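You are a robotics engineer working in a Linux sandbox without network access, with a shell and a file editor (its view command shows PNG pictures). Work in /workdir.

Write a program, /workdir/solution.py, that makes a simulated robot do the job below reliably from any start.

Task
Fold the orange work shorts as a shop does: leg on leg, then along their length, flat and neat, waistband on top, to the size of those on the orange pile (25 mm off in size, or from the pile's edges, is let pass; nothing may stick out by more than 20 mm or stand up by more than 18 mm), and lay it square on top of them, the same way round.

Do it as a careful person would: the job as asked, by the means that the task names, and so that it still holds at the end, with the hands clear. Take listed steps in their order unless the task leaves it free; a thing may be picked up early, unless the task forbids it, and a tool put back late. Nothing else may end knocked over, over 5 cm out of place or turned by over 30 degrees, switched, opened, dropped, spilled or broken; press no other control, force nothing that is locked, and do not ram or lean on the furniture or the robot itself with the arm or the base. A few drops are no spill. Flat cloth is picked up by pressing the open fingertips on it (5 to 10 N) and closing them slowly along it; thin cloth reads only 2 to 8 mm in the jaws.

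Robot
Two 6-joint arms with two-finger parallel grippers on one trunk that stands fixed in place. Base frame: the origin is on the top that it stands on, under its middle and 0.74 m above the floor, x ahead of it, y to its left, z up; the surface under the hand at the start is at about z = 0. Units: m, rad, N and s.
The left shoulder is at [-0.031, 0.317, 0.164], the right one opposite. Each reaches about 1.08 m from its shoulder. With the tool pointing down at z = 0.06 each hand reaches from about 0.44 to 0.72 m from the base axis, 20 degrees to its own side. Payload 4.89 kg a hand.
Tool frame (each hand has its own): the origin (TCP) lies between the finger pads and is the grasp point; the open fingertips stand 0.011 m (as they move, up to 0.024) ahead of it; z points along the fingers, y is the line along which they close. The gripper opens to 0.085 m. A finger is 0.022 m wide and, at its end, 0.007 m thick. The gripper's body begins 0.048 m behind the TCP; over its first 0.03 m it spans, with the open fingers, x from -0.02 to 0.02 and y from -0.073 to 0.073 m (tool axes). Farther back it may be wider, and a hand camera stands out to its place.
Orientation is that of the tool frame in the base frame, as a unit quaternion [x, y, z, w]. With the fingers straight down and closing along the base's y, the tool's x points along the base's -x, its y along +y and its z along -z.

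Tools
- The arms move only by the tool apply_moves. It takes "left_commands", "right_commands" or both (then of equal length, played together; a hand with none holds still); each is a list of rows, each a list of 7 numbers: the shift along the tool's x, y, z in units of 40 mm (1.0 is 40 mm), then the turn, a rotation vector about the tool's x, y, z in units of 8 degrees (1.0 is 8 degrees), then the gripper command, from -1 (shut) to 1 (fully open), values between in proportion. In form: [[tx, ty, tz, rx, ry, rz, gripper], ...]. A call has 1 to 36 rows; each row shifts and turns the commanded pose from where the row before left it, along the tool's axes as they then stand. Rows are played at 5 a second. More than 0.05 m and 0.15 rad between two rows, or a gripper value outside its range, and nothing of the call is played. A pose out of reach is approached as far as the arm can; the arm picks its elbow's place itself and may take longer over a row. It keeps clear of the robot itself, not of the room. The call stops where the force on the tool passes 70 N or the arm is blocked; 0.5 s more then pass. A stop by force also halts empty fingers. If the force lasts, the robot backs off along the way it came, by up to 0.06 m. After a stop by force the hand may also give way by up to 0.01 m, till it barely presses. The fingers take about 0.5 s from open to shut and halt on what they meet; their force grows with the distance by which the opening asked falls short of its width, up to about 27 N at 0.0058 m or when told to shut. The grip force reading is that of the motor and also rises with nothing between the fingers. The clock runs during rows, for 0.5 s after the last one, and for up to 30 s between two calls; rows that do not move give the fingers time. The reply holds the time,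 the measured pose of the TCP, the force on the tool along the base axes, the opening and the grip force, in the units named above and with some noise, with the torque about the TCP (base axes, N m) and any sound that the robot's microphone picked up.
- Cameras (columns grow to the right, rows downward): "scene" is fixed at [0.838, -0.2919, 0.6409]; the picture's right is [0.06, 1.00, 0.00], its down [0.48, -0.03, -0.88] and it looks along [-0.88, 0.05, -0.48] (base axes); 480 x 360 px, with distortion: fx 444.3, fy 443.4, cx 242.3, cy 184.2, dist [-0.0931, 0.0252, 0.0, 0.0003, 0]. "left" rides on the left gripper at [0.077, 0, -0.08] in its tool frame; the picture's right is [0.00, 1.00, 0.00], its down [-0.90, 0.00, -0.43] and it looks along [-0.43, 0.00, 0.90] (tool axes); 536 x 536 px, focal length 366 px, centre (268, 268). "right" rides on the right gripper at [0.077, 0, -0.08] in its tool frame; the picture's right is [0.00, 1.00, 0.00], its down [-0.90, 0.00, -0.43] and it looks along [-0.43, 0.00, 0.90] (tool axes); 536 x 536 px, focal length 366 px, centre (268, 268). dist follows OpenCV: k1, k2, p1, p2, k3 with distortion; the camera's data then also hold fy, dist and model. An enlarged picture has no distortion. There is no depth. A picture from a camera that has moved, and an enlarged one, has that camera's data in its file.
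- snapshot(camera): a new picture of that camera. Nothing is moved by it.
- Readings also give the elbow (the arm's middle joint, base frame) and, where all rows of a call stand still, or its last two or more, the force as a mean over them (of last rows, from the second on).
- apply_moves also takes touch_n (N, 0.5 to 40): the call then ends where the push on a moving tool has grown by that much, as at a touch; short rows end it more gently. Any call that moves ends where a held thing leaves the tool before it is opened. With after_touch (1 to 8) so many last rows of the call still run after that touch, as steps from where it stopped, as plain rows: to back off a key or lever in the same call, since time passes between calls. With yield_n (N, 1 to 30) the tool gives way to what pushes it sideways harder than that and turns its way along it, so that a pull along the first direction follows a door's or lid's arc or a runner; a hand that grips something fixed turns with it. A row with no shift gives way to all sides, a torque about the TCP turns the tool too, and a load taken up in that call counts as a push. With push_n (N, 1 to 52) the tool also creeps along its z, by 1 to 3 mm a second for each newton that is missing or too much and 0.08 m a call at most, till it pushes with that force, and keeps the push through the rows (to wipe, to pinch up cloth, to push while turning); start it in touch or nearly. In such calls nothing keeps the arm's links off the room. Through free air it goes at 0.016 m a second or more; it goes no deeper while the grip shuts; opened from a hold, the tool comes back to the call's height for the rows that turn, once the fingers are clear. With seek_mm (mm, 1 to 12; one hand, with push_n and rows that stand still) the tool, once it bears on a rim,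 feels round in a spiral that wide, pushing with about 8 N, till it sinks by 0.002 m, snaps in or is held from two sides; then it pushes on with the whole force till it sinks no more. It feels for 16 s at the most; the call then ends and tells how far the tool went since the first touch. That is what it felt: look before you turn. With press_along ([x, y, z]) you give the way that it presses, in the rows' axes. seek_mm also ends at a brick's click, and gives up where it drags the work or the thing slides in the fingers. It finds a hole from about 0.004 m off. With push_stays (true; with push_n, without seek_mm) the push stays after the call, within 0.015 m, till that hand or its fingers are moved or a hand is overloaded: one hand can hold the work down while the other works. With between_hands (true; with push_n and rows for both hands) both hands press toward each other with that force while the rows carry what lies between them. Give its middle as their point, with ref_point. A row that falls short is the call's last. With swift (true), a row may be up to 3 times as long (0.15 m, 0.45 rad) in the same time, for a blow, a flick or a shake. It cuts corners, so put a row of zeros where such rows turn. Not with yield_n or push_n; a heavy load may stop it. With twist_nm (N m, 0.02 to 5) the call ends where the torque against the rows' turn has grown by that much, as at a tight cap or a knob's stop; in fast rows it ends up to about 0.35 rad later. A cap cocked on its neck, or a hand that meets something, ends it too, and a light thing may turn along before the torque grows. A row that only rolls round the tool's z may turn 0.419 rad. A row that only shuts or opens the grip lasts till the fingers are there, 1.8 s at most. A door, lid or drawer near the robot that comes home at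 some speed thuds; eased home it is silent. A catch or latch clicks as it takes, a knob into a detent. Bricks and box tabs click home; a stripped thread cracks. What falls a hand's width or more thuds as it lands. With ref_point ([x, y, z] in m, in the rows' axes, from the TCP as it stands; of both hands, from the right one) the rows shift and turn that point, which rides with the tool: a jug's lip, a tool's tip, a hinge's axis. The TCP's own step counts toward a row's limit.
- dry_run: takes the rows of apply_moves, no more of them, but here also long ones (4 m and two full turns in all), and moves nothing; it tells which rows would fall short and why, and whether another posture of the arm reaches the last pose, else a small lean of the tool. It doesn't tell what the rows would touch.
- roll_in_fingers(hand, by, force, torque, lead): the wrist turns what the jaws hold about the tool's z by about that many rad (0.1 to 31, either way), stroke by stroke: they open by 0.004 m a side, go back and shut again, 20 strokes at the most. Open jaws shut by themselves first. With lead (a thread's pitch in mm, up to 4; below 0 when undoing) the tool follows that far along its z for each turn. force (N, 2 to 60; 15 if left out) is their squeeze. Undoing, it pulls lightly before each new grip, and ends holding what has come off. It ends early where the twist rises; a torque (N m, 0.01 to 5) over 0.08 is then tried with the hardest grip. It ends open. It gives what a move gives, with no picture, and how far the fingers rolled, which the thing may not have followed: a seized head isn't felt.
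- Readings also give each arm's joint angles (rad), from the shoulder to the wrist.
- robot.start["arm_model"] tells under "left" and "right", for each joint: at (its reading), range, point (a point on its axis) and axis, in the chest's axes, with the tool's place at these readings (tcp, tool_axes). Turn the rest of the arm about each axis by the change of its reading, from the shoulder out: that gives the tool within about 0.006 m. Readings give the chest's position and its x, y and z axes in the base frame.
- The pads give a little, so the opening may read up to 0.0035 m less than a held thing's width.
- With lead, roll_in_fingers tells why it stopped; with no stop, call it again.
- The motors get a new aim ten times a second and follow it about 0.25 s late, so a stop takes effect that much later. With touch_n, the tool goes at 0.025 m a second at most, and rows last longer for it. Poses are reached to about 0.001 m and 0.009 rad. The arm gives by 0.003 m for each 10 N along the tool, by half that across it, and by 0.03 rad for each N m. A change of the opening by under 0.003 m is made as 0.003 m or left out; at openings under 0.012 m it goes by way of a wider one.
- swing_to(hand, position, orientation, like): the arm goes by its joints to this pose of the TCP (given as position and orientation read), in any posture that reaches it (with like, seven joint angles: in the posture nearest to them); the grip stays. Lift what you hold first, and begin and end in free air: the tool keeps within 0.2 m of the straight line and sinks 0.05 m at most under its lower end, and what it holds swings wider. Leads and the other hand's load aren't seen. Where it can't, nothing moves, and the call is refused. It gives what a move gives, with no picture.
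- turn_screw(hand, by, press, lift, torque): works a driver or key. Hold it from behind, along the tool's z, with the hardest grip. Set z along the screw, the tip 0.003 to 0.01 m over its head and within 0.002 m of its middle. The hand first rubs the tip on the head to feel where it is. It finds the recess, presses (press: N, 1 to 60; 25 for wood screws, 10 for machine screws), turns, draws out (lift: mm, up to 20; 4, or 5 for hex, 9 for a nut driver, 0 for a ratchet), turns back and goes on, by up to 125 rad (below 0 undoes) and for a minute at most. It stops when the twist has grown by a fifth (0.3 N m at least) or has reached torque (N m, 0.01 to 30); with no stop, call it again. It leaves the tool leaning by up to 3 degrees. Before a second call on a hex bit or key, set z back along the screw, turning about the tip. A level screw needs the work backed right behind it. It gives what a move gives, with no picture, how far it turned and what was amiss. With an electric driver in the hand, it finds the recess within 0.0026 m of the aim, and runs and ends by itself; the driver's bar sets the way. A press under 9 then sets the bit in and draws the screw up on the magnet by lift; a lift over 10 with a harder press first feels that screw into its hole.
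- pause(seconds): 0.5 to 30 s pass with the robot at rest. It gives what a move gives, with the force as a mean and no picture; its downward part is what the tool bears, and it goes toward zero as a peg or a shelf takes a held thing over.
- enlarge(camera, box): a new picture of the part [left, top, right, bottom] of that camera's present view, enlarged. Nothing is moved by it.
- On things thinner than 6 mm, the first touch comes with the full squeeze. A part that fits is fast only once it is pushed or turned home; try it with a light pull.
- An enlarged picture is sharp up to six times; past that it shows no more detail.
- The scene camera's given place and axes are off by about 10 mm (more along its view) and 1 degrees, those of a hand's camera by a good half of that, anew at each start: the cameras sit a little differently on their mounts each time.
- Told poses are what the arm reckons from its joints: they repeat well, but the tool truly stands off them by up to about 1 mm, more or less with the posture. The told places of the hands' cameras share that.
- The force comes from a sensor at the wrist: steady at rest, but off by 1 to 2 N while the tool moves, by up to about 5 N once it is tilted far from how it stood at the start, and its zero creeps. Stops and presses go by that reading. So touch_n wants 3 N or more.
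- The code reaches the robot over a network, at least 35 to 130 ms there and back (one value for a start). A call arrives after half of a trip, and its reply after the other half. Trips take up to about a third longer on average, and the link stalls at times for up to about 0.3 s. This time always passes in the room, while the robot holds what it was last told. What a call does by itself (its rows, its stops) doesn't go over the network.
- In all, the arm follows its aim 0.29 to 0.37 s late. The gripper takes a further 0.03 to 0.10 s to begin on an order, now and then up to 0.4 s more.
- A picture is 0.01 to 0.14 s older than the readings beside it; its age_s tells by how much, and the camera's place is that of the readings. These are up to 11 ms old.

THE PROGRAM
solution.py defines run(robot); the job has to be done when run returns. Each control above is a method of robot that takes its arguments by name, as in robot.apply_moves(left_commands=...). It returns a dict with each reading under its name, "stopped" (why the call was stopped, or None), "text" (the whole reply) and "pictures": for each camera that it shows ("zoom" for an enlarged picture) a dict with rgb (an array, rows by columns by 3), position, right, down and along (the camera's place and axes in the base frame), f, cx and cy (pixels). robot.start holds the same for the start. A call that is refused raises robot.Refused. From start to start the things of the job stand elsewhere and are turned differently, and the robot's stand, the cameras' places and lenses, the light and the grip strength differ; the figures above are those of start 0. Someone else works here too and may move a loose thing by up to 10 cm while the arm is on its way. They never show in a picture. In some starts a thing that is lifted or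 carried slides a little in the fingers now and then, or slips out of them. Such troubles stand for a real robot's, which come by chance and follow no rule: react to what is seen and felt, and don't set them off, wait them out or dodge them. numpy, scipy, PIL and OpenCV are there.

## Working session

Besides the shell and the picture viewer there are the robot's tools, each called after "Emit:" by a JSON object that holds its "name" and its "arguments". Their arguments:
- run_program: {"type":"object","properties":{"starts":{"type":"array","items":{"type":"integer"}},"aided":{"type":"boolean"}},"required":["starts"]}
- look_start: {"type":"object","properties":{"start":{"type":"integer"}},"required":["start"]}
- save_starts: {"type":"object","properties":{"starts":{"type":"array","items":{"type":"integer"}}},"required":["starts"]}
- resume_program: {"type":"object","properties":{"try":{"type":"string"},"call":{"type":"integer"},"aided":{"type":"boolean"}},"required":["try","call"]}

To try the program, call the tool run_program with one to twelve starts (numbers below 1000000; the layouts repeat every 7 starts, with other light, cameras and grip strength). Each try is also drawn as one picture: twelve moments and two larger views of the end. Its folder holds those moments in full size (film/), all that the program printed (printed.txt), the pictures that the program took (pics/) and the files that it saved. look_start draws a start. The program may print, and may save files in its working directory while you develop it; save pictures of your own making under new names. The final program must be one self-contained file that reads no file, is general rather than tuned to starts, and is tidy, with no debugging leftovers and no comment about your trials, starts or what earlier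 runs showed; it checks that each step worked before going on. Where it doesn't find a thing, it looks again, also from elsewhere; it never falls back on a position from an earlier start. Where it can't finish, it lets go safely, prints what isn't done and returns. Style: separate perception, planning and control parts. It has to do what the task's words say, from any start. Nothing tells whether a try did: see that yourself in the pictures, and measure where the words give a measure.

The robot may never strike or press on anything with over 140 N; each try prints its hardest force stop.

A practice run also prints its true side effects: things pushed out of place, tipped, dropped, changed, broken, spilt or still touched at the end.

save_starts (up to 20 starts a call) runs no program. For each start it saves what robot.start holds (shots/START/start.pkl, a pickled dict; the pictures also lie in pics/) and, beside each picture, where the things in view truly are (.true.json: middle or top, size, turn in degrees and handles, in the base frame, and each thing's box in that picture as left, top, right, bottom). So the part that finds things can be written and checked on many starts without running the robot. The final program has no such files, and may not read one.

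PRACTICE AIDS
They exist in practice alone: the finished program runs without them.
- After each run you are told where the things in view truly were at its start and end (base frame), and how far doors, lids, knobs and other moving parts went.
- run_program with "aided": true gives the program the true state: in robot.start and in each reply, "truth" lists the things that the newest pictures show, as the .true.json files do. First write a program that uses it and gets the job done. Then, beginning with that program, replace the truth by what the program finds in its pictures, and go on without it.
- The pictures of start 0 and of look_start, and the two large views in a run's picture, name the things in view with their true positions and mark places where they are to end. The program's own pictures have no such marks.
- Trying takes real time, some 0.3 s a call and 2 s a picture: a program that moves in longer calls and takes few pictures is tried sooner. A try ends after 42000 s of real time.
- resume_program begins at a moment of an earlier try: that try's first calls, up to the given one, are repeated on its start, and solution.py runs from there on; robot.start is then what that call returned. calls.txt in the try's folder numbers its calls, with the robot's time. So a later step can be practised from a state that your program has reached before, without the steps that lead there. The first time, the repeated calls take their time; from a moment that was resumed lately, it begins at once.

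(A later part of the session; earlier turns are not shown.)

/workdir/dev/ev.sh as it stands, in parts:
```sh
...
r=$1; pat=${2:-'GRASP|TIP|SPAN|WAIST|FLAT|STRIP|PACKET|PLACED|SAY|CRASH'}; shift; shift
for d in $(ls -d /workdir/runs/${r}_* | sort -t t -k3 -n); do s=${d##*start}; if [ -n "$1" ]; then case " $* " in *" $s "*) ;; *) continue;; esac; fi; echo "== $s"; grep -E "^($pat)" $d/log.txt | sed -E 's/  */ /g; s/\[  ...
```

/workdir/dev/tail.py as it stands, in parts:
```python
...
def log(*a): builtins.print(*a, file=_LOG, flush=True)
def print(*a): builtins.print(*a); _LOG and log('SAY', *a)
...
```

View /workdir/pics/a.png

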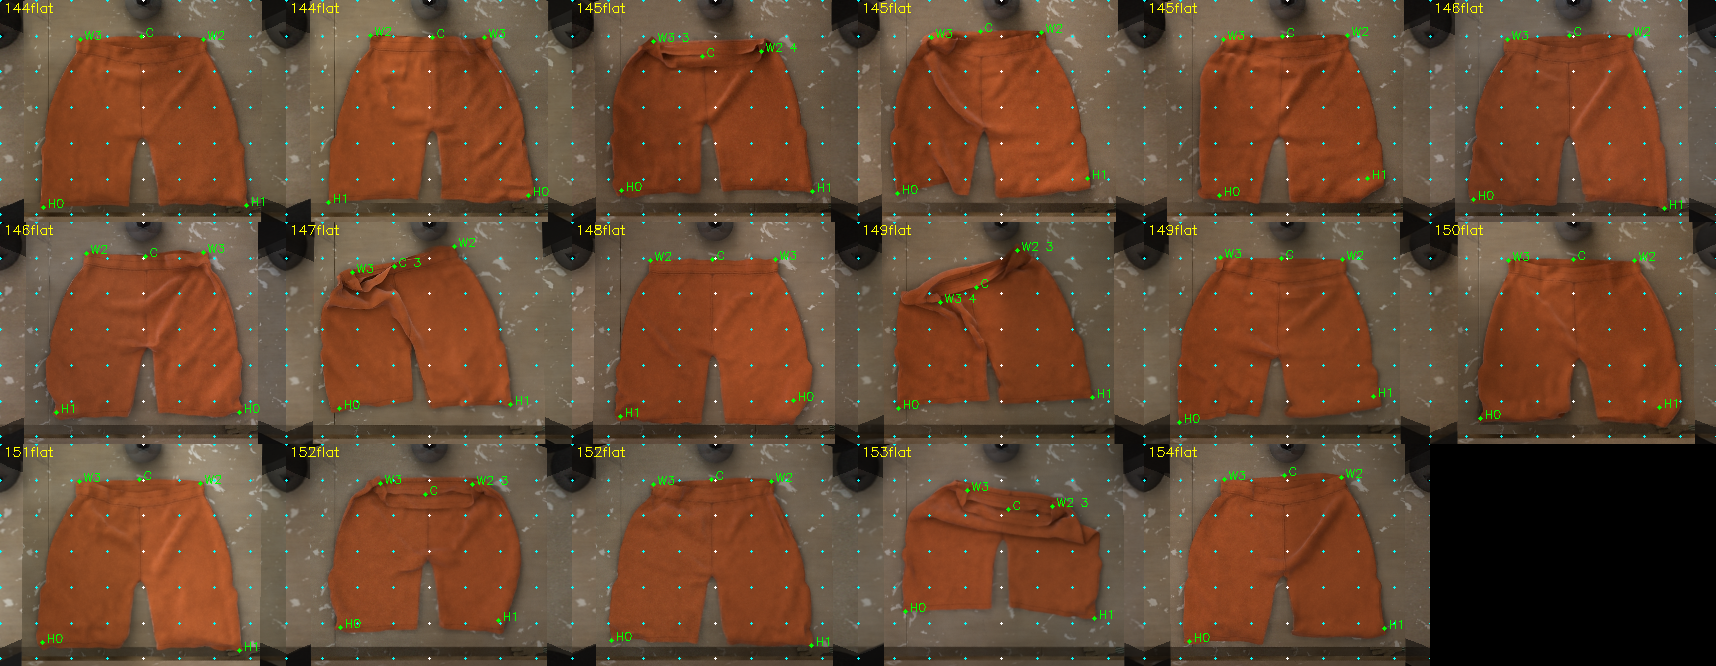

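```bash
cd /workdir && for s in 145 147 149 152 153 146 151; do echo "== $s"; grep -n -m1 -A9 '^WAIST \[' runs/022_start$s/log.txt | sed -E 's/  */ /g; s/\[ /[/g; s/(^|[^0-9])0\./\1./g' | cut -c1-230; done; ls runs/022_start153 runs/022_start153/film
```

```text
== 145
33:WAIST [.463 -.027] 180.1 None .3640121804529306
34-[27] t=53.7 (15 rows 5.0s, real 87) | l [.436 .153 .027] F[.1, -4.9, 10.2] g3.2 | r [.436 -.201 .027] F[-.7, 6.3, 9.1] g3.2 
35-[28] t=56.1 (8 rows 2.4s, real 62) | l [.449 .16 .552] F[-.4, -.4, -2.1] g2.8 | r [.45 -.159 .552] F[-.4, -.1, -1.3] g3.2 
36-[29] t=57.9 (2 rows 1.8s, real 40) | l [.449 .176 .554] F[-.1, -3.4, -1.1] g2.8 | r [.45 -.176 .554] F[-.6, 3.0, -.8] g3.2 stopped in row 2 (left hand): the force on the tool changed by as much 
37-SPAN .352
38-[30] t=60.5 (9 rows 2.6s, real 60) | l [.45 .176 .554] F[.0, -2.9, -1.4] g2.8 | r [.45 -.176 .554] F[-.4, 3.0, -1.5] g3.2 
39-[31] t=66.1 (24 rows 5.6s, real 178) | l [.136 .164 .04 ] F[.8, -6.8, .9] g3.2 | r [.135 -.174 .04 ] F[-.9, 5.1, 2.0] g3.2 
40-[32] t=73.3 (8 rows 7.2s, real 177) | l [.125 .165 .09 ] F[.1, -.5, -.7] g39.6 | r [.125 -.176 .09 ] F[-.2, -.4, -.5] g40.0 
41-[33] t=75.7 (8 rows 2.4s, real 24) | l [.32 .151 .461] F[-.5, .2, -.6] g85.3 | r [.32 -.149 .461] F[-.1, -.5, -.2] g85.3 
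42-OVER flat
== 147
34:WAIST [.491 .015] 184.1 .28739507376146534 .36734873567197435
35-[27] t=53.8 (15 rows 4.9s, real 81) | l [.45 .193 .027] F[1.4, -3.0, 8.5] g3.3 | r [.477 -.159 .027] F[-.7, 5.8, 7.5] g3.3 
36-[28] t=56.3 (8 rows 2.5s, real 65) | l [.454 .164 .552] F[.3, -.6, -1.3] g3.3 | r [.45 -.16 .552] F[.2, .9, -1.2] g3.0 
37-[29] t=58.1 (2 rows 1.8s, real 36) | l [.45 .176 .554] F[.6, -3.5, -.8] g3.3 | r [.45 -.176 .555] F[-.1, 3.0, -1.0] g3.0 stopped in row 2 (right hand): the force on the tool changed by as muc 
38-SPAN .352
39-[30] t=60.6 (9 rows 2.5s, real 61) | l [.45 .176 .554] F[.7, -3.5, -1.7] g3.3 | r [.45 -.176 .554] F[-.2, 3.5, -1.2] g3.0 
40-[31] t=66.1 (24 rows 5.5s, real 183) | l [.137 .159 .041] F[-1.0, -24.2, .6] g4.1 | r [.139 -.166 .041] F[2.6, 24.3, 1.5] g3.7 
41-[32] t=67.3 (2 rows 1.2s, real 46) | l [.134 .151 .038] F[.0, -9.7, .1] g3.7 | r [.134 -.162 .039] F[2.2, 10.4, 3.6] g3.3 
42-[33] t=75.0 (8 rows 7.7s, real 206) | l [.126 .157 .09 ] F[.0, -.7, -.1] g40.3 | r [.126 -.167 .089] F[-.4, .6, -.9] g40.0 
43-[34] t=77.3 (8 rows 2.3s, real 49) | l [.32 .149 .461] F[.3, -.7, .0] g85.1 | r [.321 -.152 .46 ] F[-.2, .5, -.5] g85.1 
== 149
33:WAIST [.484 -.01 ] 178.8 .2880495770954537 .36221150862844503
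34-[27] t=50.0 (15 rows 4.2s, real 66) | l [.462 .17 .027] F[-1.5, -8.8, 9.0] g3.2 | r [.453 -.177 .028] F[1.4, 8.6, 10.1] g3.5 
35-[28] t=52.5 (8 rows 2.5s, real 67) | l [.452 .156 .552] F[.1, -.5, -1.4] g2.9 | r [.455 -.155 .551] F[.1, .1, -2.0] g3.5 
36-[29] t=54.3 (2 rows 1.8s, real 39) | l [.45 .171 .554] F[.0, -2.9, -.7] g2.9 | r [.451 -.17 .554] F[-.1, 3.1, -1.6] g3.5 stopped in row 2 (left hand): the force on the tool changed by as much 
37-SPAN .341
38-[30] t=56.8 (9 rows 2.5s, real 59) | l [.449 .171 .554] F[-.1, -3.2, -.6] g2.9 | r [.45 -.17 .554] F[-.1, 2.9, -1.3] g3.5 
39-[31] t=62.4 (24 rows 5.6s, real 181) | l [.134 .151 .043] F[-1.1, -19.7, 1.6] g2.9 | r [.138 -.161 .042] F[3.5, 19.8, 2.6] g4.1 
40-[32] t=63.5 (2 rows 1.1s, real 48) | l [.135 .147 .038] F[-1.3, -12.4, 1.3] g2.9 | r [.135 -.157 .04 ] F[2.0, 11.9, 4.1] g3.5 
41-[33] t=70.6 (8 rows 7.1s, real 223) | l [.125 .153 .09 ] F[.3, -.7, -.1] g40.3 | r [.125 -.164 .089] F[.2, .8, -.7] g39.1 
42-[34] t=73.0 (8 rows 2.4s, real 50) | l [.32 .149 .461] F[.1, .3, -.1] g85.3 | r [.322 -.147 .46 ] F[-.3, -.3, -.8] g85.3 
== 152
101:WAIST [.489 -.02 ] 176.1 .2866199877642532 .3610705977693882
102-[78] t=181.7 (15 rows 4.8s, real 80) | l [.475 .159 .027] F[-.6, -9.2, 7.6] g3.6 | r [.451 -.189 .027] F[1.0, 8.6, 5.1] g4.0 
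103-[79] t=184.0 (8 rows 2.3s, real 59) | l [.451 .154 .551] F[-.4, -.3, -1.5] g2.8 | r [.453 -.157 .551] F[.5, .8, -1.5] g3.6 
104-[80] t=185.8 (2 rows 1.8s, real 40) | l [.45 .171 .554] F[-.3, -3.5, -1.1] g2.8 | r [.45 -.171 .554] F[-.4, 3.9, -.5] g3.6 stopped in row 2 (right hand): the force on the tool changed by as muc 
105-SPAN .342
106-[81] t=188.3 (9 rows 2.5s, real 55) | l [.45 .171 .555] F[-.4, -3.2, -1.2] g2.8 | r [.45 -.171 .554] F[-.5, 4.1, -1.7] g3.6 
107-[82] t=193.9 (24 rows 5.6s, real 156) | l [.136 .146 .045] F[1.3, -49.3, .4] g2.8 | r [.137 -.155 .044] F[.6, 49.1, 2.0] g3.6 
108-[83] t=195.1 (2 rows 1.2s, real 42) | l [.133 .136 .036] F[.0, -14.1, 4.4] g2.8 | r [.134 -.145 .037] F[.6, 14.6, 4.4] g3.6 
109-[84] t=202.2 (8 rows 7.1s, real 260) | l [.124 .142 .088] F[.0, .2, -.3] g40.0 | r [.125 -.153 .089] F[.0, .2, .5] g40.4 
110-[85] t=204.6 (8 rows 2.4s, real 15) | l [.321 .15 .461] F[-.4, .3, -.4] g85.2 | r [.32 -.149 .461] F[.1, .3, .4] g85.2 
== 153
33:WAIST [.477 .019] 184.4 None .36093287672141805
34-[27] t=53.2 (15 rows 4.4s, real 57) | l [.437 .193 .027] F[.8, -5.1, 8.2] g3.6 | r [.463 -.159 .027] F[-.7, 3.1, 11.1] g3.6 
35-[28] t=55.8 (8 rows 2.6s, real 65) | l [.454 .162 .553] F[-.1, .0, -1.5] g3.2 | r [.451 -.162 .553] F[.2, .5, -.8] g3.2 
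36-[29] t=57.5 (2 rows 1.7s, real 38) | l [.45 .176 .553] F[-.7, -2.5, -1.1] g3.2 | r [.45 -.176 .554] F[.1, 3.6, -.7] g3.6 stopped in row 2 (left hand): the force on the tool changed by as much 
37-SPAN .352
38-[30] t=60.2 (9 rows 2.7s, real 70) | l [.45 .176 .554] F[-.2, -2.8, -.5] g3.2 | r [.451 -.176 .554] F[-.7, 3.3, -.7] g3.6 
39-[31] t=66.6 (24 rows 6.4s, real 216) | l [.135 .151 .045] F[.2, -46.0, .5] g2.8 | r [.135 -.161 .045] F[1.9, 46.7, .9] g3.6 
40-[32] t=67.8 (2 rows 1.2s, real 48) | l [.133 .142 .037] F[.7, -14.4, 3.9] g3.2 | r [.133 -.151 .037] F[.4, 15.3, 6.2] g3.6 
41-[33] t=75.0 (8 rows 7.2s, real 234) | l [.124 .148 .089] F[.6, -3.6, -.5] g41.6 | r [.125 -.159 .089] F[.1, 4.4, -.5] g41.6 
42-[34] t=77.5 (8 rows 2.5s, real 53) | l [.32 .149 .461] F[-.7, .2, .1] g84.8 | r [.322 -.151 .461] F[-.3, .2, .5] g85.2 
== 146
33:WAIST [.478 -. ] 182.4 .28656134772163944 .36435086506857517
34-[27] t=52.5 (15 rows 4.4s, real 64) | l [.442 .179 .027] F[-.8, -5.5, 8.2] g3.5 | r [.458 -.176 .027] F[1.3, 5.5, 8.0] g4.1 
35-[28] t=54.8 (8 rows 2.3s, real 62) | l [.45 .16 .552] F[-.5, .1, -1.4] g3.2 | r [.453 -.16 .552] F[.2, .6, -1.8] g3.5 
36-[29] t=56.6 (2 rows 1.8s, real 39) | l [.449 .177 .554] F[-.1, -3.8, -1.3] g3.2 | r [.449 -.177 .554] F[.0, 3.1, -1.2] g3.5 stopped in row 2 (left hand): the force on the tool changed by as much 
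37-SPAN .353
38-[30] t=59.2 (9 rows 2.6s, real 56) | l [.45 .177 .554] F[-.2, -3.1, -1.5] g3.2 | r [.45 -.176 .554] F[-.5, 2.6, -1.0] g3.2 
39-[31] t=64.7 (24 rows 5.5s, real 179) | l [.136 .167 .039] F[.4, -5.5, -.3] g2.9 | r [.137 -.176 .039] F[.5, 4.6, .4] g3.5 
40-[32] t=67.3 (8 rows 2.6s, real 71) | l [.126 .166 .09 ] F[.2, -.4, -.6] g40.3 | r [.126 -.177 .09 ] F[.1, .1, -.6] g40.3 
41-[33] t=69.7 (8 rows 2.4s, real 8) | l [.319 .15 .461] F[-.1, .0, -.8] g85.3 | r [.32 -.15 .461] F[.1, -.3, -.1] g85.3 
42-OVER flat
== 151
33:WAIST [.475 -.024] 179.0 None .37011987738954827
34-[27] t=52.3 (15 rows 4.2s, real 64) | l [.453 .155 .027] F[-.7, -6.4, 8.0] g4.1 | r [.445 -.201 .028] F[-.2, 9.6, 11.3] g3.1 
35-[28] t=54.7 (8 rows 2.4s, real 59) | l [.45 .163 .553] F[.0, -.3, -1.3] g3.1 | r [.451 -.158 .552] F[-.3, .1, -1.1] g2.7 
36-[29] t=56.4 (2 rows 1.7s, real 38) | l [.45 .176 .554] F[.3, -2.4, -1.6] g3.1 | r [.449 -.176 .554] F[1.1, 2.3, -1.2] g2.7 stopped in row 2 (right hand): the force on the tool changed by as muc 
37-SPAN .352
38-[30] t=58.9 (9 rows 2.5s, real 57) | l [.45 .176 .554] F[-.3, -2.3, -1.5] g3.1 | r [.449 -.176 .554] F[.7, 3.0, -1.2] g2.7 
39-[31] t=64.4 (24 rows 5.5s, real 173) | l [.135 .166 .04 ] F[.7, -3.6, -.2] g3.1 | r [.137 -.174 .038] F[1.4, 2.6, 1.4] g2.7 
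40-[32] t=66.9 (8 rows 2.5s, real 64) | l [.125 .167 .09 ] F[.2, .2, -.8] g40.1 | r [.125 -.177 .09 ] F[.2, -.6, -.9] g40.1 
41-[33] t=69.2 (8 rows 2.3s, real 6) | l [.32 .149 .461] F[-.5, .0, -.6] g85.3 | r [.32 -.15 .461] F[-.4, -.2, -.1] g85.3 
42-OVER flat
runs/022_start153:
calls.txt
errors.pkl
film
film.png
log.txt
pics
printed.txt
solution.py

runs/022_start153/film:
00_0s.png
01_21s.png
02_40s.png
03_60s.png
04_83s.png
05_110s.png
06_146s.png
07_176s.png
08_212s.png
09_250s.png
10_302s.png
11_341s.png
```

```bash
cd /workdir && cat dev/ten.py; cat dev/v17.py dev/v18.py dev/v19.py dev/v20.py | cut -c1-220; sed -n 28,36p runs/022_start153/calls.txt | cut -c1-300
```

```text
import sys,glob,re
for rn in sys.argv[1:]:
  for run in sorted(glob.glob(f'/workdir/runs/{rn}_*'),key=lambda r:int(r.split('start')[1])):
    L=open(run+'/log.txt').read().split('\n')
    for i,l in enumerate(L):
        if l.startswith('SPAN') and float(l.split()[1])<0.4:
            mv=[x for x in L[i-4:i] if ' rows ' in x][-3:]+[x for x in L[i+1:i+6] if ' rows ' in x][:2]
            g=lambda x:re.findall(r' g([\d.]+)',x)[:2]; F=lambda x:[eval(f)[1] for f in re.findall(r'F(\[.*?\])',x)[:2]]; P=lambda x:[float(p.split()[1]) for p in re.findall(r'\| [lr] \[(.*?)\]',x)]
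            fl=next((x for x in L[i:i+14] if x.startswith('FLAT')),'')
            m=re.match(r'FLAT \[.*?\] (\S+) (\S+) lack \[(.*?)\] crotch (\S+) top (\S+)',fl)
            print(run[-12:],l,'g',g(mv[0]),g(mv[-3]),'F',F(mv[-3]),F(mv[-1]),'y',P(mv[-1]),m and (m[2],[round(float(v)*1000) for v in m[3].split()][:10],m[4],m[5]))
def variant(k):
    global EARLY_TWIST, PATIENCE
    EARLY_TWIST = (0.5, 1.0)[k % 2]; PATIENCE = 170
def state(job, label, F):
    log('OVER', label); job.eyes.look('left', 'right'); C = R[0].corners(); log('STATE', label, 'WC', np.linalg.norm(C[2:4, :2] - C[4, :2], axis=1), own(F))
def scene_zoom(xy, label, z=0.04):
    p = R[0].start['pictures']['scene']; v = View(p, 'left', 0); c = v.pixels(np.r_[xy, z]); box = np.r_[c - (90, 67), c + (90, 67)].round().astype(int)
    box += np.tile(np.clip(-box[:2], 0, None) - np.clip(box[2:] - (480, 360), 0, None), 2)
    log('SCENE', label); R[0].enlarge(camera='scene', box=box.tolist())
def variant(k):
    global PATIENCE, HANG_YAW, DRAG, waist_grip, lying_flat, ZOOM
    PATIENCE = 135; ZOOM = ('half', 'packet', 'placed')
    if k % 2:
        waist_grip = lambda end, inward, yaw: Grip(end + 0.03 * inward, yaw + wrap(bearing(inward) + 90 - yaw, 180), 0.04, 0.0)
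        HANG_YAW = 90 * (k % 4 == 3)
    DRAG = 0.05 * (k >= 4)
    early = k in (2, 3, 4, 5, 8, 9)
    _flat = lying_flat
    def lying_flat(p): F, e = _flat(p); return F, e - 0.012
    def before_legs(job, shorts, flat):
        ends = shorts.span(flat, v=0.025); state(job, 'flat0', flat)
        for h in HANDS:
            v = job.eyes.look(h)[0]; c = v.pixels(np.r_[flat.at((ends[int(h == 'right')], 0.03)), 0.01]); c = np.clip(c, 46, 490).round().astype(int)
            R[0].enlarge(camera=h, box=[*(c - 45).tolist(), *(c + 45).tolist()])
        if early:
            job.hands.pat({h: pats(h, flat.at([(u, -0.002), (u, 0.044)]), 0.0) for h, u in (('left', ends[1] - 0.009), ('right', ends[0] + 0.009))})
            job.eyes.overview(0.32, via=chain(abreast(0.2, 0, 0.25, 0.17))); state(job, 'flat1', flat)
    hook(Job, 'fold_legs', before=before_legs)
    def before_across(job, shorts, F):
        if early:
            job.hands.go({'left': pose((0.3, 0.4), 0.35, -90)}, 0.5)
            p = pats('right', F.at([(0.007, 0.004), (0.007, 0.05)]), -0.001); p[0][3:6] = (0, -28, 0); p[0][0] -= 0.008; p[0][6] = 0.001; job.hands.pat({'right': p})
            job.hands.go({'right': [pose(z=0.2), pose((0.33, -0.15), 0.35, 90)]}, 0.5)
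            job.hands.pat({'left': pats('left', F.at([(0.17, 0.0), (0.172, 0.04), (0.2, 0.09), (0.228, 0.15)]), 0.001)})
            job.eyes.overview(0.35, 0.13, via={'left': [pose(z=0.25)], 'right': [pose()]}); state(job, 'half1', F)
    hook(Job, 'fold_across', before=before_across)
    def finish(job):
        P = job.pile; z = PILE_HEIGHT + 0.004; H = job.hands; C = P.own(R[0].corners()[:, :2])
        def seen(label):
            job.eyes.overview(0.38, middle(P)[1], via={hand: [pose(z=max(0.25, H.aim[hand][2]))] for hand in HANDS}); state(job, label, P); scene_zoom(P.at((0.15, 0.05)), label)
        scene_zoom(P.at((0.15, 0.05)), 'placed'); u, v = C[3]
        H.go({'left': aside('left')}, 0.6)
        H.pat({'right': pats('right', P.at([(u + 0.005, v), (u + 0.007, v + 0.045)]), z)}); seen('pat_end')
        H.go({'left': aside('left')}, 0.6)
        H.pat({'right': pats('right', P.at([(u + 0.012, v + 0.045), (0.23, 0.16), (0.255, 0.25)]), z)}); seen('pat_hip')
        box = P.own(np.array(R[0].truth['corners'])[:, :2]); top = np.sort(box[:, 1])[2:].mean()
        H.go({'left': aside('left')}, 0.6)
        H.pat({'right': pats('right', P.at([(0.27, top), (0.113, top)]), z)})
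        H.go({'right': [pose(z=0.2), pose((0.4, -0.5), 0.4)]}, 0.6)
        H.pat({'left': pats('left', P.at([(0.11, top), (0.005, top)]), z)}); seen('pat_fold')
        H.go({'right': pose((0.4, -0.5), 0.4)}, 0.6)
        H.pat({'left': pats('left', P.at([(C[4, 0] + 0.004, C[4, 1]), (0.012, top)]), z)}); seen('pat_centre')
        for v in job.eyes.look(*HANDS): zooms(v)
    _stack = Job.stack
    def stack(job, *a):
        try: _stack(job, *a)
        except Mishap as e:
            if 'square' not in str(e): raise
            log('SAY not square')
        job.stacked = True; finish(job)
    Job.stack = stack
    Job.return_pile = lambda job: None
    global folded_to_size, legs_aligned
    _a, _b = folded_to_size, legs_aligned
    folded_to_size = lambda p, F: _a(p, F) or np.all(np.abs(np.diff(p.bounds(F), axis=0) - FOLDED_SIZE) < 0.05)
    legs_aligned = lambda p, F: _b(p, F) or abs(p.span(F, v=0.28)[1] - 0.275) < 0.05
def variant(k):
    global PATIENCE, ZOOM, pat, leg_fold_pats, stack_pats
    PATIENCE = 150; ZOOM = ('packet', 'placed'); J = {}
    if k % 3 == 2:
        _pat = pat
        def pat(*a, **kw): p = _pat(*a, **kw); return p[:4] + [pose()] * 3 + p[4:]
    def before_press(H, paths): state('before', list(paths)[0])
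    hook(Hands, 'press', lambda out, H, paths: state('after ' + '+'.join(paths), list(paths)[0]), before_press)
    if k % 3 == 1:
        _lf = leg_fold_pats
        def leg_fold_pats(p, F):
            u = p.span(F, v=0.025)[1]; path = pats('left', F.at(band_end(u - 0.03)), 0.003); xy = path[0][:2]
            sweep = path[:4] + [pose(xy + F.u * d) for d in (0.008, 0.016, 0.024, 0.024)] + path[4:]
            a, b = _lf(p, F); return a, {'left': sweep}, b
    def before_stack(job, packet, F):
        if k >= 6:
            hip = packet.span(F, v=CROSS_FOLD - 0.03)[1] - 0.02
            fold = [(u, packet.span(F, u=min(max(u, 0.03), hip - 0.02))[1] - 0.016) for u in (hip, 0.004)]
            job.hands.press({'right': pats('right', F.at(fold), 0.004)})
            views = job.eyes.overview(0.38, 0.17, via={h: [pose(z=0.35)] for h in HANDS})
            packet = job.find_shorts(views, 0.012); F = along_centre_fold(packet, FOLDING_PLACE); folded_to_size(packet, F)
        return packet, F
    hook(None, 'stack_pats', lambda out, *a: J.update(args=a))
    _stack = Job.stack
    def stack(job, *a):
        try: _stack(job, *before_stack(job, *a))
        except Mishap as e:
            if 'square' not in str(e): raise
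            log('SAY not square')
        job.stacked = True; scene_zoom(job.pile.at((0.15, 0.1)), 'placed')
        path = stack_pats(*J['args'])['right']; n = len(pat('right', (0.3, 0), 0, 0)); path = [r - pose((0, 0), 0.003, 0, (0, 0), 0) for r in path]
        for a, b in ((0, 1), (1, 5), (5, 10), (10, 99)): job.hands.press({'right': path[a * n:b * n]})
        views = job.eyes.overview(*middle(job.pile), via={h: [pose(z=0.35)] for h in HANDS}); overhang(job.find_shorts(views, PILE_HEIGHT + 0.012), job.pile)
        scene_zoom(job.pile.at((0.15, 0.1)), 'again')
    Job.stack = stack
    global folded_to_size
    _a = folded_to_size
    folded_to_size = lambda p, F: _a(p, F) or np.all(np.abs(np.diff(p.bounds(F), axis=0) - FOLDED_SIZE) < 0.04)
def variant(k):
    global PATIENCE, ZOOM, stack_pats
    PATIENCE = 170; ZOOM = ()
    _sp = stack_pats
    def stack_pats(packet, frame, target):
        job = J['job']; job.hands.go({h: pose(z=0.25) for h in HANDS}, 0.5); job.hands.go({'left': aside('left')}, 0.6)
        spots = bumps(job.eyes.scan(middle(job.pile)), middle(job.pile))
        if k % 3 == 2: return bump_pats(spots)
        if k % 3 == 0: return _sp(packet, frame, target)
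        end = packet.span(frame, v=0.025)[1] - 0.01
        hip = packet.span(frame, v=CROSS_FOLD - 0.03)[1] - 0.028
        fold = [(u, packet.span(frame, u=min(max(u, 0.03), hip - 0.02))[1] - 0.028) for u in (hip + 0.02, 0.004)]
        lines = band_end(end), [(end + 0.01, 0.05), (0.23, 0.16), (hip, 0.22)], fold, [(0.018, fold[1][1]), (0.018, 0)]
        return {'right': [row for line in lines for row in pats('right', target.at(line), PILE_HEIGHT + 0.004)]}
    def press_bumps(job):
        for i in range(3):
            spots = bumps(job.eyes.scan(middle(job.pile)), middle(job.pile))
            if i == 2: break
            spots = spots[:max(2, np.sum(spots[:, 2] > 0.057))]
            job.hands.press(bump_pats(spots) if i == 0 else {'right': [row for xy in spots[:, :2] for row in pat('right', xy, PILE_HEIGHT - 0.002, 0, gap=0.001)]})
        scene_zoom(job.pile.at((0.15, 0.1)), 'placed')
    Job.press_bumps = press_bumps
    def after_across(out, job, *a):
        if k % 2: job.hands.go({'left': pose((0.36, 0.5), 0.5)}, 0.6); log('PSCAN'); job.eyes.scan(middle(out[1]) - (0, 0.04))
    if 0: hook(Job, 'fold_across', after_across)
    global relief
    _relief = relief
    def relief(*a):
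        H = _relief(*a); top = (R[0].truth or {}).get('top_z') or 1
        log('RELIEF max', round(H.max(), 4), 'median', round(np.median(H[H > 0]), 4), 'top', top); H[H > top + 0.005] = 0; return H
28 55.8 s apply_moves
29 57.5 s apply_moves
30 60.2 s apply_moves
31 66.6 s apply_moves
32 67.8 s apply_moves
33 75.0 s apply_moves
34 77.5 s apply_moves
35 77.6 s snapshot
36 77.7 s snapshot
```

```bash
cd /workdir && cat > dev/hook.py <<'EOF'
import sys,re,glob
for r in sys.argv[1:]:
  for d in sorted(glob.glob(f'/workdir/runs/{r}_*'),key=lambda d:int(d.split('start')[1])):
    try: L=open(d+'/log.txt').read().split('\n')
    except Exception: continue
    for i,l in enumerate(L):
        if l.startswith('OVER flat'):
            j=max(k for k in range(i) if L[k].startswith('SPAN')); w=max(k for k in range(i) if L[k].startswith('WAIST'))
            calls=[x for x in L[j:i] if x.startswith('[') and 'rows' in x]
            dur=re.search(r'rows ([\d.]+)s',calls[-2]).group(1)
            F=[re.findall(r'F\[[^,]*, ([^,]*),',c) for c in calls]; g=re.findall(r'g([\d.]+)',calls[1])
            fl=[x for x in L[i:i+6] if x.startswith('FLAT')]
            m=fl and re.search(r'\] (\S+) (\S+) lack.*crotch (\S+) top (\S+)',fl[0])
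            W=re.sub(r' +',' ',L[w])[6:34]
            print(d[-12:],L[j][5:],'open',dur,'F',F[1][1],'g',*g,'|',*(m.groups() if m else ['-']),'|',W)
EOF
python3 dev/hook.py 018 019 020 021 022 | awk '{print}' | cut -c1-110
```

```text
/018_start96 0.33 open 2.5 F 4.8 g 4.1 3.6 | -2.7 0.08 0.277 0.039 | [ 0.496 -0.001] 180.4 0.2859
/018_start96 0.329 open 2.3 F 3.3 g 3.2 4.1 | 0.6 0.054 0.286 0.037 | [ 0.099 -0.001] 0.1 0.275011
/018_start96 0.319 open 2.3 F -0.3 g 2.8 3.6 | 1.3 0.076 0.281 0.034 | [0.108 0.001] 0.6 0.28582465
/018_start96 0.328 open 2.5 F 2.2 g 2.8 4.1 | 1.2 0.071 0.275 0.033 | [0.099 0.007] 0.8 0.28122183
/018_start97 0.3 open 2.5 F 4.8 g 3.2 2.7 | -0.6 0.069 0.288 0.044 | [ 0.486 -0.022] 178.9 0.2900
/018_start98 0.352 open 2.5 F 4.1 g 3.3 2.9 | 0.6 0.016 0.284 0.034 | [ 0.478 -0.018] 179.6 None
/018_start98 0.352 open 2.5 F 4.1 g 3.3 2.9 | - | [ 0.478 -0.018] 179.6 None
/018_start98 0.352 open 3.6 F 4.1 g 3.3 2.9 | - | [ 0.478 -0.018] 179.6 None
018_start100 0.353 open 2.4 F 5.8 g 3.1 4.3 | -0.5 0.01 0.279 0.027 | [ 0.475 -0.009] 180.1 None
018_start100 0.353 open 2.4 F 5.8 g 3.1 4.3 | - | [ 0.475 -0.009] 180.1 None
018_start100 0.353 open 3.4 F 5.8 g 3.1 4.3 | - | [ 0.475 -0.009] 180.1 None
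018_start101 0.235 open 7.1 F 21.9 g 4.4 3.2 | -9.1 inf 0.25 0.053 | [0.491 0.003] 182.5 0.287221
018_start102 0.354 open 2.5 F 1.9 g 2.9 2.9 | 0.0 0.01 0.277 0.045 | [ 0.491 -0.005] 181.1 0.2890
018_start102 0.354 open 2.5 F 1.9 g 2.9 2.9 | - | [ 0.491 -0.005] 181.1 0.2890
018_start103 0.268 open 2.6 F 11.2 g 3.1 5.1 | -1.6 0.125 0.246 0.05 | [ 0.498 -0.002] 181.0 0.2879
018_start104 0.346 open 2.7 F 3.8 g 3.7 3.3 | -0.4 0.023 0.263 0.03 | [0.457 0.049] 188.0 None
018_start104 0.346 open 2.7 F 3.8 g 3.7 3.3 | - | [0.457 0.049] 188.0 None
018_start104 0.346 open 4.5 F 3.8 g 3.7 3.3 | - | [0.457 0.049] 188.0 None
018_start105 0.294 open 7.1 F 15.6 g 4.4 3.7 | -31.1 inf 0.278 0.043 | [ 0.454 -0.019] 180.4 None
018_start105 0.291 open 3.4 F 6.8 g 4.4 6.5 | 2.3 0.071 0.261 0.044 | [0.482 0.011] 182.5 0.285755
018_start105 0.215 open 2.5 F -1.0 g 4.8 4.8 | - | [ 0.091 -0.016] 0.5 0.262724
018_start106 0.352 open 2.6 F 1.2 g 2.8 3.2 | 1.5 0.011 0.279 0.032 | [ 0.486 -0.017] 177.7 None
018_start106 0.352 open 2.6 F 1.2 g 2.8 3.2 | - | [ 0.486 -0.017] 177.7 None
018_start107 0.28 open 2.5 F 3.6 g 3.1 3.1 | -0.5 0.089 0.288 0.055 | [ 0.473 -0.013] 179.9 None
018_start107 0.224 open 2.6 F 2.0 g 2.9 4.7 | -1.9 inf 0.284 0.049 | [ 0.097 -0.047] -0.6 0.28857
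019_start108 0.355 open 2.6 F 13.8 g 5.7 4.4 | -2.9 0.018 0.276 0.033 | [0.455 0.01 ] 182.7 None 0.3
019_start109 0.362 open 7.1 F 29.1 g 2.7 2.7 | -6.5 inf 0.236 0.045 | [0.306 0.012] 192.7 None 0.3
019_start110 0.361 open 2.5 F 6.5 g 2.7 2.7 | - | [ 0.47 -0.03] 177.2 0.286498
019_start113 0.343 open 2.5 F 1.9 g 3.2 3.2 | - | [ 0.491 -0.003] 182.5 0.2890
019_start115 0.361 open 2.8 F 2.2 g 2.9 2.9 | 1.6 0.014 0.273 0.041 | [0.43 0.002] 184.1 None 0.36
019_start116 0.354 open 2.6 F 1.4 g 4.6 3.8 | 1.6 0.013 0.275 0.038 | [0.457 0.023] 185.0 None 0.3
019_start119 0.37 open 2.8 F 0.5 g 2.9 3.2 | - | [0.236 0.068] 179.1 None 0.5
020_start121 0.352 open 3.3 F 4.5 g 3.7 2.7 | 0.7 0.011 0.28 0.026 | [ 0.484 -0.018] 176.9 None 0
020_start122 0.366 open 2.5 F 3.3 g 3.5 3.2 | -1.7 0.019 0.279 0.041 | [ 0.459 -0.038] 176.6 None 0
020_start122 0.37 open 2.5 F 0.4 g 2.8 3.2 | -1.1 0.051 0.285 0.046 | [0.106 0.004] -1.5 0.2797534
020_start124 0.342 open 2.5 F 3.2 g 3.2 2.9 | -2.5 0.021 0.277 0.034 | [0.485 0.002] 180.1 0.287320
020_start124 0.37 open 2.6 F 3.2 g 3.2 2.9 | -0.4 0.008 0.278 0.036 | [0.493 0.003] 180.1 0.288952
020_start125 0.35 open 2.6 F 4.8 g 2.9 3.1 | 1.3 0.021 0.265 0.036 | [ 0.462 -0.043] 175.6 None 0
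020_start125 0.351 open 7.8 F 21.4 g 3.1 5.7 | -5.6 0.033 0.253 0.041 | [0.479 0.034] 183.4 0.285285
020_start126 0.34 open 2.6 F 7.4 g 2.8 2.8 | -1.0 0.06 0.266 0.042 | [ 0.48 -0.018] 178.2 0.28625
020_start128 0.351 open 2.5 F 5.0 g 2.7 3.1 | 0.1 0.014 0.272 0.031 | [0.488 0.014] 184.0 0.286622
020_start129 0.352 open 2.6 F 8.6 g 3.1 3.9 | -1.2 0.018 0.268 0.032 | [ 0.501 -0. ] 180.8 0.282821
020_start130 0.353 open 3.0 F 3.4 g 2.7 3.0 | 2.1 0.036 0.276 0.033 | [ 0.474 -0.013] 181.4 0.2878
020_start130 0.359 open 2.7 F 3.5 g 3.0 2.7 | 1.2 0.03 0.275 0.031 | [ 0.096 -0.022] 2.6 0.275875
020_start130 0.365 open 3.6 F 5.0 g 3.0 4.2 | -0.8 0.016 0.27 0.03 | [ 0.487 -0.004] 178.1 0.2871
021_start132 0.354 open 2.5 F 8.7 g 3.6 3.6 | -1.3 0.012 0.283 0.033 | [0.484 0.012] 182.8 0.288542
021_start133 0.345 open 2.5 F 5.1 g 2.7 3.2 | 2.3 0.024 0.262 0.05 | [ 0.466 -0.025] 175.9 0.2670
021_start134 0.341 open 2.6 F 2.6 g 2.8 2.8 | -0.8 0.017 0.269 0.031 | [ 0.488 -0.016] 178.0 0.2823
021_start135 0.353 open 2.6 F 13.1 g 3.2 3.5 | -2.3 0.018 0.276 0.033 | [ 0.471 -0.009] 181.1 None 0
021_start136 0.352 open 2.7 F 9.8 g 3.9 3.6 | 0.5 0.019 0.267 0.035 | [ 0.454 -0.033] 178.0 None 0
021_start137 0.351 open 2.5 F 22.7 g 3.1 3.1 | 5.3 0.048 0.238 0.053 | [0.474 0.003] 182.2 0.288167
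021_start138 0.353 open 2.5 F 5.5 g 3.4 2.7 | -1.2 0.014 0.274 0.026 | [0.488 0.01 ] 182.7 0.288693
021_start139 0.352 open 2.6 F 4.0 g 3.2 3.2 | -0.6 0.012 0.274 0.029 | [0.486 0.004] 182.7 0.288642
021_start140 0.354 open 2.5 F 3.3 g 3.2 2.9 | -2.1 0.009 0.282 0.026 | [0.493 0.007] 182.5 0.288548
021_start141 0.354 open 2.4 F 2.4 g 2.8 2.8 | 0.7 0.016 0.27 0.038 | [0.488 0.004] 181.9 0.289750
021_start142 0.351 open 7.3 F 26.1 g 3.2 3.6 | 9.4 inf 0.232 0.053 | [ 0.476 -0.019] 179.7 None 0
021_start143 0.354 open 2.6 F 2.3 g 2.0 3.6 | 0.6 0.034 0.289 0.036 | [0.483 0.007] 183.4 None 0.3
021_start143 0.361 open 2.6 F 0.4 g 2.3 2.6 | -0.2 0.047 0.287 0.038 | [ 0.105 -0.014] 0.9 0.289032
021_start143 0.364 open 2.4 F 2.4 g 3.3 2.0 | -0.2 0.069 0.281 0.043 | [ 0.477 -0.014] 179.9 None 0
021_start143 0.363 open 2.6 F -0.9 g 2.3 3.6 | 0.1 0.05 0.285 0.043 | [0.104 0.008] -1.0 0.2803482
022_start144 0.362 open 2.5 F 4.0 g 3.5 2.7 | 0.7 0.006 0.282 0.021 | [ 0.49 -0.004] 180.6 0.28769
022_start144 0.347 open 2.5 F 27.5 g 2.7 3.1 | -2.2 0.023 0.263 0.051 | [0.478 0.009] 179.7 0.282362
022_start145 0.352 open 7.2 F 5.1 g 3.2 3.2 | 1.8 0.052 0.234 0.046 | [ 0.463 -0.027] 180.1 None 0
022_start145 0.343 open 2.6 F 10.6 g 2.8 5.2 | 0.8 inf 0.281 0.045 | [0.49 0.012] 183.5 None 0.34
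022_start145 0.362 open 2.6 F 0.7 g 2.0 3.2 | -0.6 0.056 0.284 0.027 | [ 0.087 -0.051] 1.1 0.280730
022_start146 0.353 open 2.6 F 4.6 g 2.9 3.5 | 2.3 0.021 0.282 0.027 | [ 0.478 -0. ] 182.4 0.286561
022_start146 0.345 open 2.8 F 10.8 g 3.2 2.9 | 0.3 0.023 0.263 0.034 | [ 0.486 -0.016] 179.4 0.2820
022_start147 0.352 open 7.7 F 24.3 g 4.1 3.7 | 14.0 inf 0.248 0.058 | [0.491 0.015] 184.1 0.287395
022_start148 0.355 open 3.4 F 4.3 g 2.8 3.2 | 0.1 0.019 0.267 0.033 | [ 0.415 -0.083] 164.0 None 0
022_start149 0.341 open 7.1 F 19.8 g 2.9 4.1 | 15.1 inf 0.247 0.056 | [ 0.484 -0.01 ] 178.8 0.2880
022_start149 0.345 open 2.5 F 2.0 g 2.0 5.5 | -1.4 0.011 0.279 0.033 | [0.44 0.07] 191.3 None 0.354
022_start150 0.354 open 2.4 F 4.9 g 3.3 2.7 | 3.0 0.005 0.281 0.033 | [ 0.477 -0.022] 175.7 0.2834
022_start151 0.352 open 2.5 F 2.6 g 3.1 2.7 | 0.7 0.016 0.283 0.026 | [ 0.475 -0.024] 179.0 None 0
022_start152 0.342 open 7.1 F 49.1 g 2.8 3.6 | 1.0 0.052 0.234 0.034 | [ 0.489 -0.02 ] 176.1 0.2866
022_start152 0.344 open 2.6 F 1.3 g 2.8 3.6 | 3.0 0.029 0.268 0.039 | [ 0.426 -0.053] 173.7 None 0
022_start153 0.352 open 7.2 F 46.7 g 2.8 3.6 | - | [0.477 0.019] 184.4 None 0.3
022_start154 0.351 open 2.8 F 1.0 g 2.0 2.9 | 1.9 0.016 0.278 0.032 | [ 0.486 -0.004] 180.7 0.2899
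```

```bash
cd /workdir && cat > dev/hook2.py <<'EOF'
import sys,re,glob,numpy as np
rows=[]
for r in sys.argv[1:]:
  for d in sorted(glob.glob(f'/workdir/runs/{r}_*'),key=lambda d:int(d.split('start')[1])):
    try: L=open(d+'/log.txt').read().split('\n')
    except Exception: continue
    for i,l in enumerate(L):
        if l.startswith('WAIST [') and i+6<len(L):
            m=re.match(r'WAIST \[(.*?)\] (\S+)',l); o=np.array(m[1].split(),float); a=np.radians(float(m[2]))
            if np.cos(a)>0: continue
            nxt=L[i+1:i+12]
            sp=[k for k,x in enumerate(nxt) if x.startswith('SPAN')]
            if not sp or float(nxt[sp[0]].split()[1])>0.4 or any(x.startswith('GRASP') for x in nxt[:sp[0]]): continue
            calls=[x for x in nxt[sp[0]:] if ' rows ' in x]
            if len(calls)<4: continue
            F=float(re.findall(r'F\[[^,]*, ([^,]*),',calls[1])[1]); dur=max(float(re.search(r'rows ([\d.]+)s',c)[1]) for c in calls[2:4])
            pin=[x for x in nxt[:sp[0]] if ' rows ' in x][-3]
            P=[np.array(p.split(),float) for p in re.findall(r'\| [lr] \[(.*?)\]',pin)]
            snap=[x for x in L[:i] if ' snap ' in x and ' W ' in x][-1]
            W=np.array(eval(re.search(r' W (\[\[.*?\]\])',snap)[1])); C=np.array(eval(re.search(r' C (\[.*?\])',snap)[1]))
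            W=W[np.argsort(-W[:,1])]; v=np.array([np.cos(a),np.sin(a)]); u=np.array([v[1],-v[0]])
            out=[]
            for p,w,s in zip(P,W,(1,-1)): out+=[(p[:2]-w[:2])@v,s*(w[:2]-p[:2])@u,w[2]]
            end=re.findall(r'\| [lr] \[(.*?)\]',calls[1]); 
            rows.append((F,d[-12:],dur,nxt[sp[0]][5:],np.round(np.array(out)*1000).astype(int),re.findall(r' g([\d.]+)',pin),re.findall(r'F\[[^,]*, ([^,]*),',calls[0])))
for r in sorted(rows,key=lambda r:r[0]): print(*r)
EOF
python3 dev/hook2.py 019 020 021 022
```

```text
-1.0 020_start131 2.0 0.351 [21  6  5 23  5  9] ['4.5', '3.1'] ['-3.0', '3.1']
0.5 019_start111 1.9 0.355 [21  2 13 25  9 11] ['5.9', '8.8'] ['-3.8', '3.0']
0.5 019_start119 2.8 0.37 [ -58   19    1   44 -194   21] ['2.9', '3.5'] ['-0.6', '1.2']
1.0 022_start154 2.8 0.351 [25  2  7 21  4 14] ['4.8', '3.3'] ['-3.2', '3.0']
1.3 022_start152 2.6 0.344 [22  3 20 15  1 11] ['8.8', '4.0'] ['-2.6', '2.7']
1.4 019_start116 2.6 0.354 [38  5 17 24  4 14] ['6.3', '8.4'] ['-2.9', '2.9']
1.9 019_start113 2.5 0.343 [23  8 12 21  1 13] ['8.4', '3.2'] ['-2.8', '3.1']
2.0 022_start149 2.5 0.345 [19 -7 16 18  4 27] ['4.3', '7.5'] ['-1.8', '2.3']
2.2 019_start115 2.8 0.361 [28  2 15 26  5  7] ['6.1', '6.1'] ['-4.3', '4.1']
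2.3 021_start143 2.6 0.354 [16  4  6 17  4 10] ['5.9', '4.0'] ['-1.9', '0.7']
2.4 021_start141 2.4 0.354 [20  6  7 22  4 12] ['8.0', '3.2'] ['-3.6', '3.7']
2.4 021_start143 2.4 0.364 [23  2 19 21  5  9] ['3.3', '4.0'] ['-3.0', '2.1']
2.6 021_start134 2.6 0.341 [19  9 22 24  5 14] ['2.8', '3.7'] ['-4.0', '2.9']
2.6 022_start151 2.5 0.352 [23  8  8 23  4 12] ['4.1', '3.1'] ['-2.3', '3.0']
3.2 020_start124 2.5 0.342 [ 27   5   9  10 -17   2] ['4.0', '7.9'] ['-4.5', '3.9']
3.2 020_start124 2.6 0.37 [ 10 -21  25  29   4   9] ['6.5', '3.2'] ['-4.2', '4.0']
3.3 020_start122 2.5 0.366 [18  8  4 21  1 10] ['3.8', '8.4'] ['-3.1', '3.0']
3.3 021_start140 2.5 0.354 [22  6  7 22  7 14] ['7.9', '3.2'] ['-4.3', '3.1']
3.4 020_start130 3.0 0.353 [24  3  7 19 -1 16] ['7.6', '3.4'] ['-3.1', '3.1']
4.0 021_start139 2.6 0.352 [20  5  6 20  6 17] ['3.2', '3.8'] ['-2.7', '2.5']
4.0 022_start144 2.5 0.362 [20  6  8 22 -2 13] ['3.1', '3.5'] ['-2.6', '3.1']
4.3 022_start148 3.4 0.355 [20  5 17 21  5 16] ['3.7', '8.5'] ['-2.6', '3.0']
4.5 020_start121 3.3 0.352 [24  6  4 21  1 10] ['7.5', '4.1'] ['-2.8', '2.6']
4.6 022_start146 2.6 0.353 [24  5  5 22  5 20] ['3.5', '4.1'] ['-3.1', '2.6']
4.8 020_start125 2.6 0.35 [20  5  3 22  0 12] ['3.1', '3.1'] ['-2.9', '3.0']
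4.9 022_start150 2.4 0.354 [19  6  9 20  3  6] ['3.3', '6.3'] ['-4.0', '4.5']
5.0 020_start128 2.5 0.351 [18  4  5 18  4  9] ['6.5', '3.1'] ['-3.0', '3.8']
5.0 020_start130 3.6 0.365 [21 -3 10 20  3 11] ['8.0', '4.2'] ['-2.5', '3.3']
5.1 021_start133 2.5 0.345 [ 38 -12   5   2   7   1] ['3.2', '3.2'] ['-2.6', '2.3']
5.1 022_start145 7.2 0.352 [20  4  7 20  3 18] ['3.2', '3.2'] ['-2.9', '3.0']
5.5 021_start138 2.5 0.353 [22  4  9 22  4 14] ['3.4', '2.7'] ['-2.7', '2.9']
6.5 019_start110 2.5 0.361 [26 -1 14 29  2  6] ['3.2', '3.6'] ['-2.5', '2.5']
7.4 020_start126 2.6 0.34 [22  8  6 22 -2  5] ['3.1', '2.8'] ['-3.1', '2.7']
8.6 020_start129 2.6 0.352 [24 -5 13 19  0 10] ['3.1', '3.9'] ['-3.0', '2.9']
8.7 021_start132 2.5 0.354 [20  7  6 20  4 20] ['8.5', '6.8'] ['-3.5', '3.5']
9.8 021_start136 2.7 0.352 [27  2 16 24  8  9] ['8.4', '8.4'] ['-2.5', '2.8']
10.6 022_start145 2.6 0.343 [ 24   2   9   5 -11  31] ['5.6', '9.9'] ['-2.9', '2.8']
10.8 022_start146 2.8 0.345 [24 -2 10 30  2 12] ['7.5', '2.9'] ['-3.9', '2.9']
13.1 021_start135 2.6 0.353 [17 12  5 24  0 11] ['3.2', '8.1'] ['-2.1', '2.1']
13.8 019_start108 2.6 0.355 [23  3 16 17  2 24] ['8.8', '8.4'] ['-3.1', '3.0']
19.8 022_start149 7.1 0.341 [19  8  8 19  9 17] ['3.2', '3.5'] ['-3.2', '2.9']
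21.4 020_start125 7.8 0.351 [24  1 11 15  2 16] ['3.1', '3.6'] ['-3.6', '3.3']
22.7 021_start137 2.5 0.351 [20  7  6 21  2 13] ['3.1', '3.1'] ['-3.1', '3.0']
24.3 022_start147 7.7 0.352 [25  5  8 18  8 18] ['3.3', '3.3'] ['-3.5', '3.5']
26.1 021_start142 7.3 0.351 [25  4 10 19  4  9] ['3.2', '3.6'] ['-2.9', '3.2']
27.5 022_start144 2.5 0.347 [19 -1 10 23 -2 11] ['8.6', '5.9'] ['-2.9', '3.5']
29.1 019_start109 7.1 0.362 [29  2 19 26  1 10] ['3.2', '3.2'] ['-3.8', '3.1']
46.7 022_start153 7.2 0.352 [24  5  6 24  3 12] ['3.6', '3.6'] ['-2.8', '3.3']
49.1 022_start152 7.1 0.342 [22  5 10 19  5 11] ['3.6', '4.0'] ['-3.2', '4.1']
53.7 020_start129 2.0 0.352 [20  9  4 22  2 13] ['2.8', '2.8'] ['-3.2', '3.0']
```

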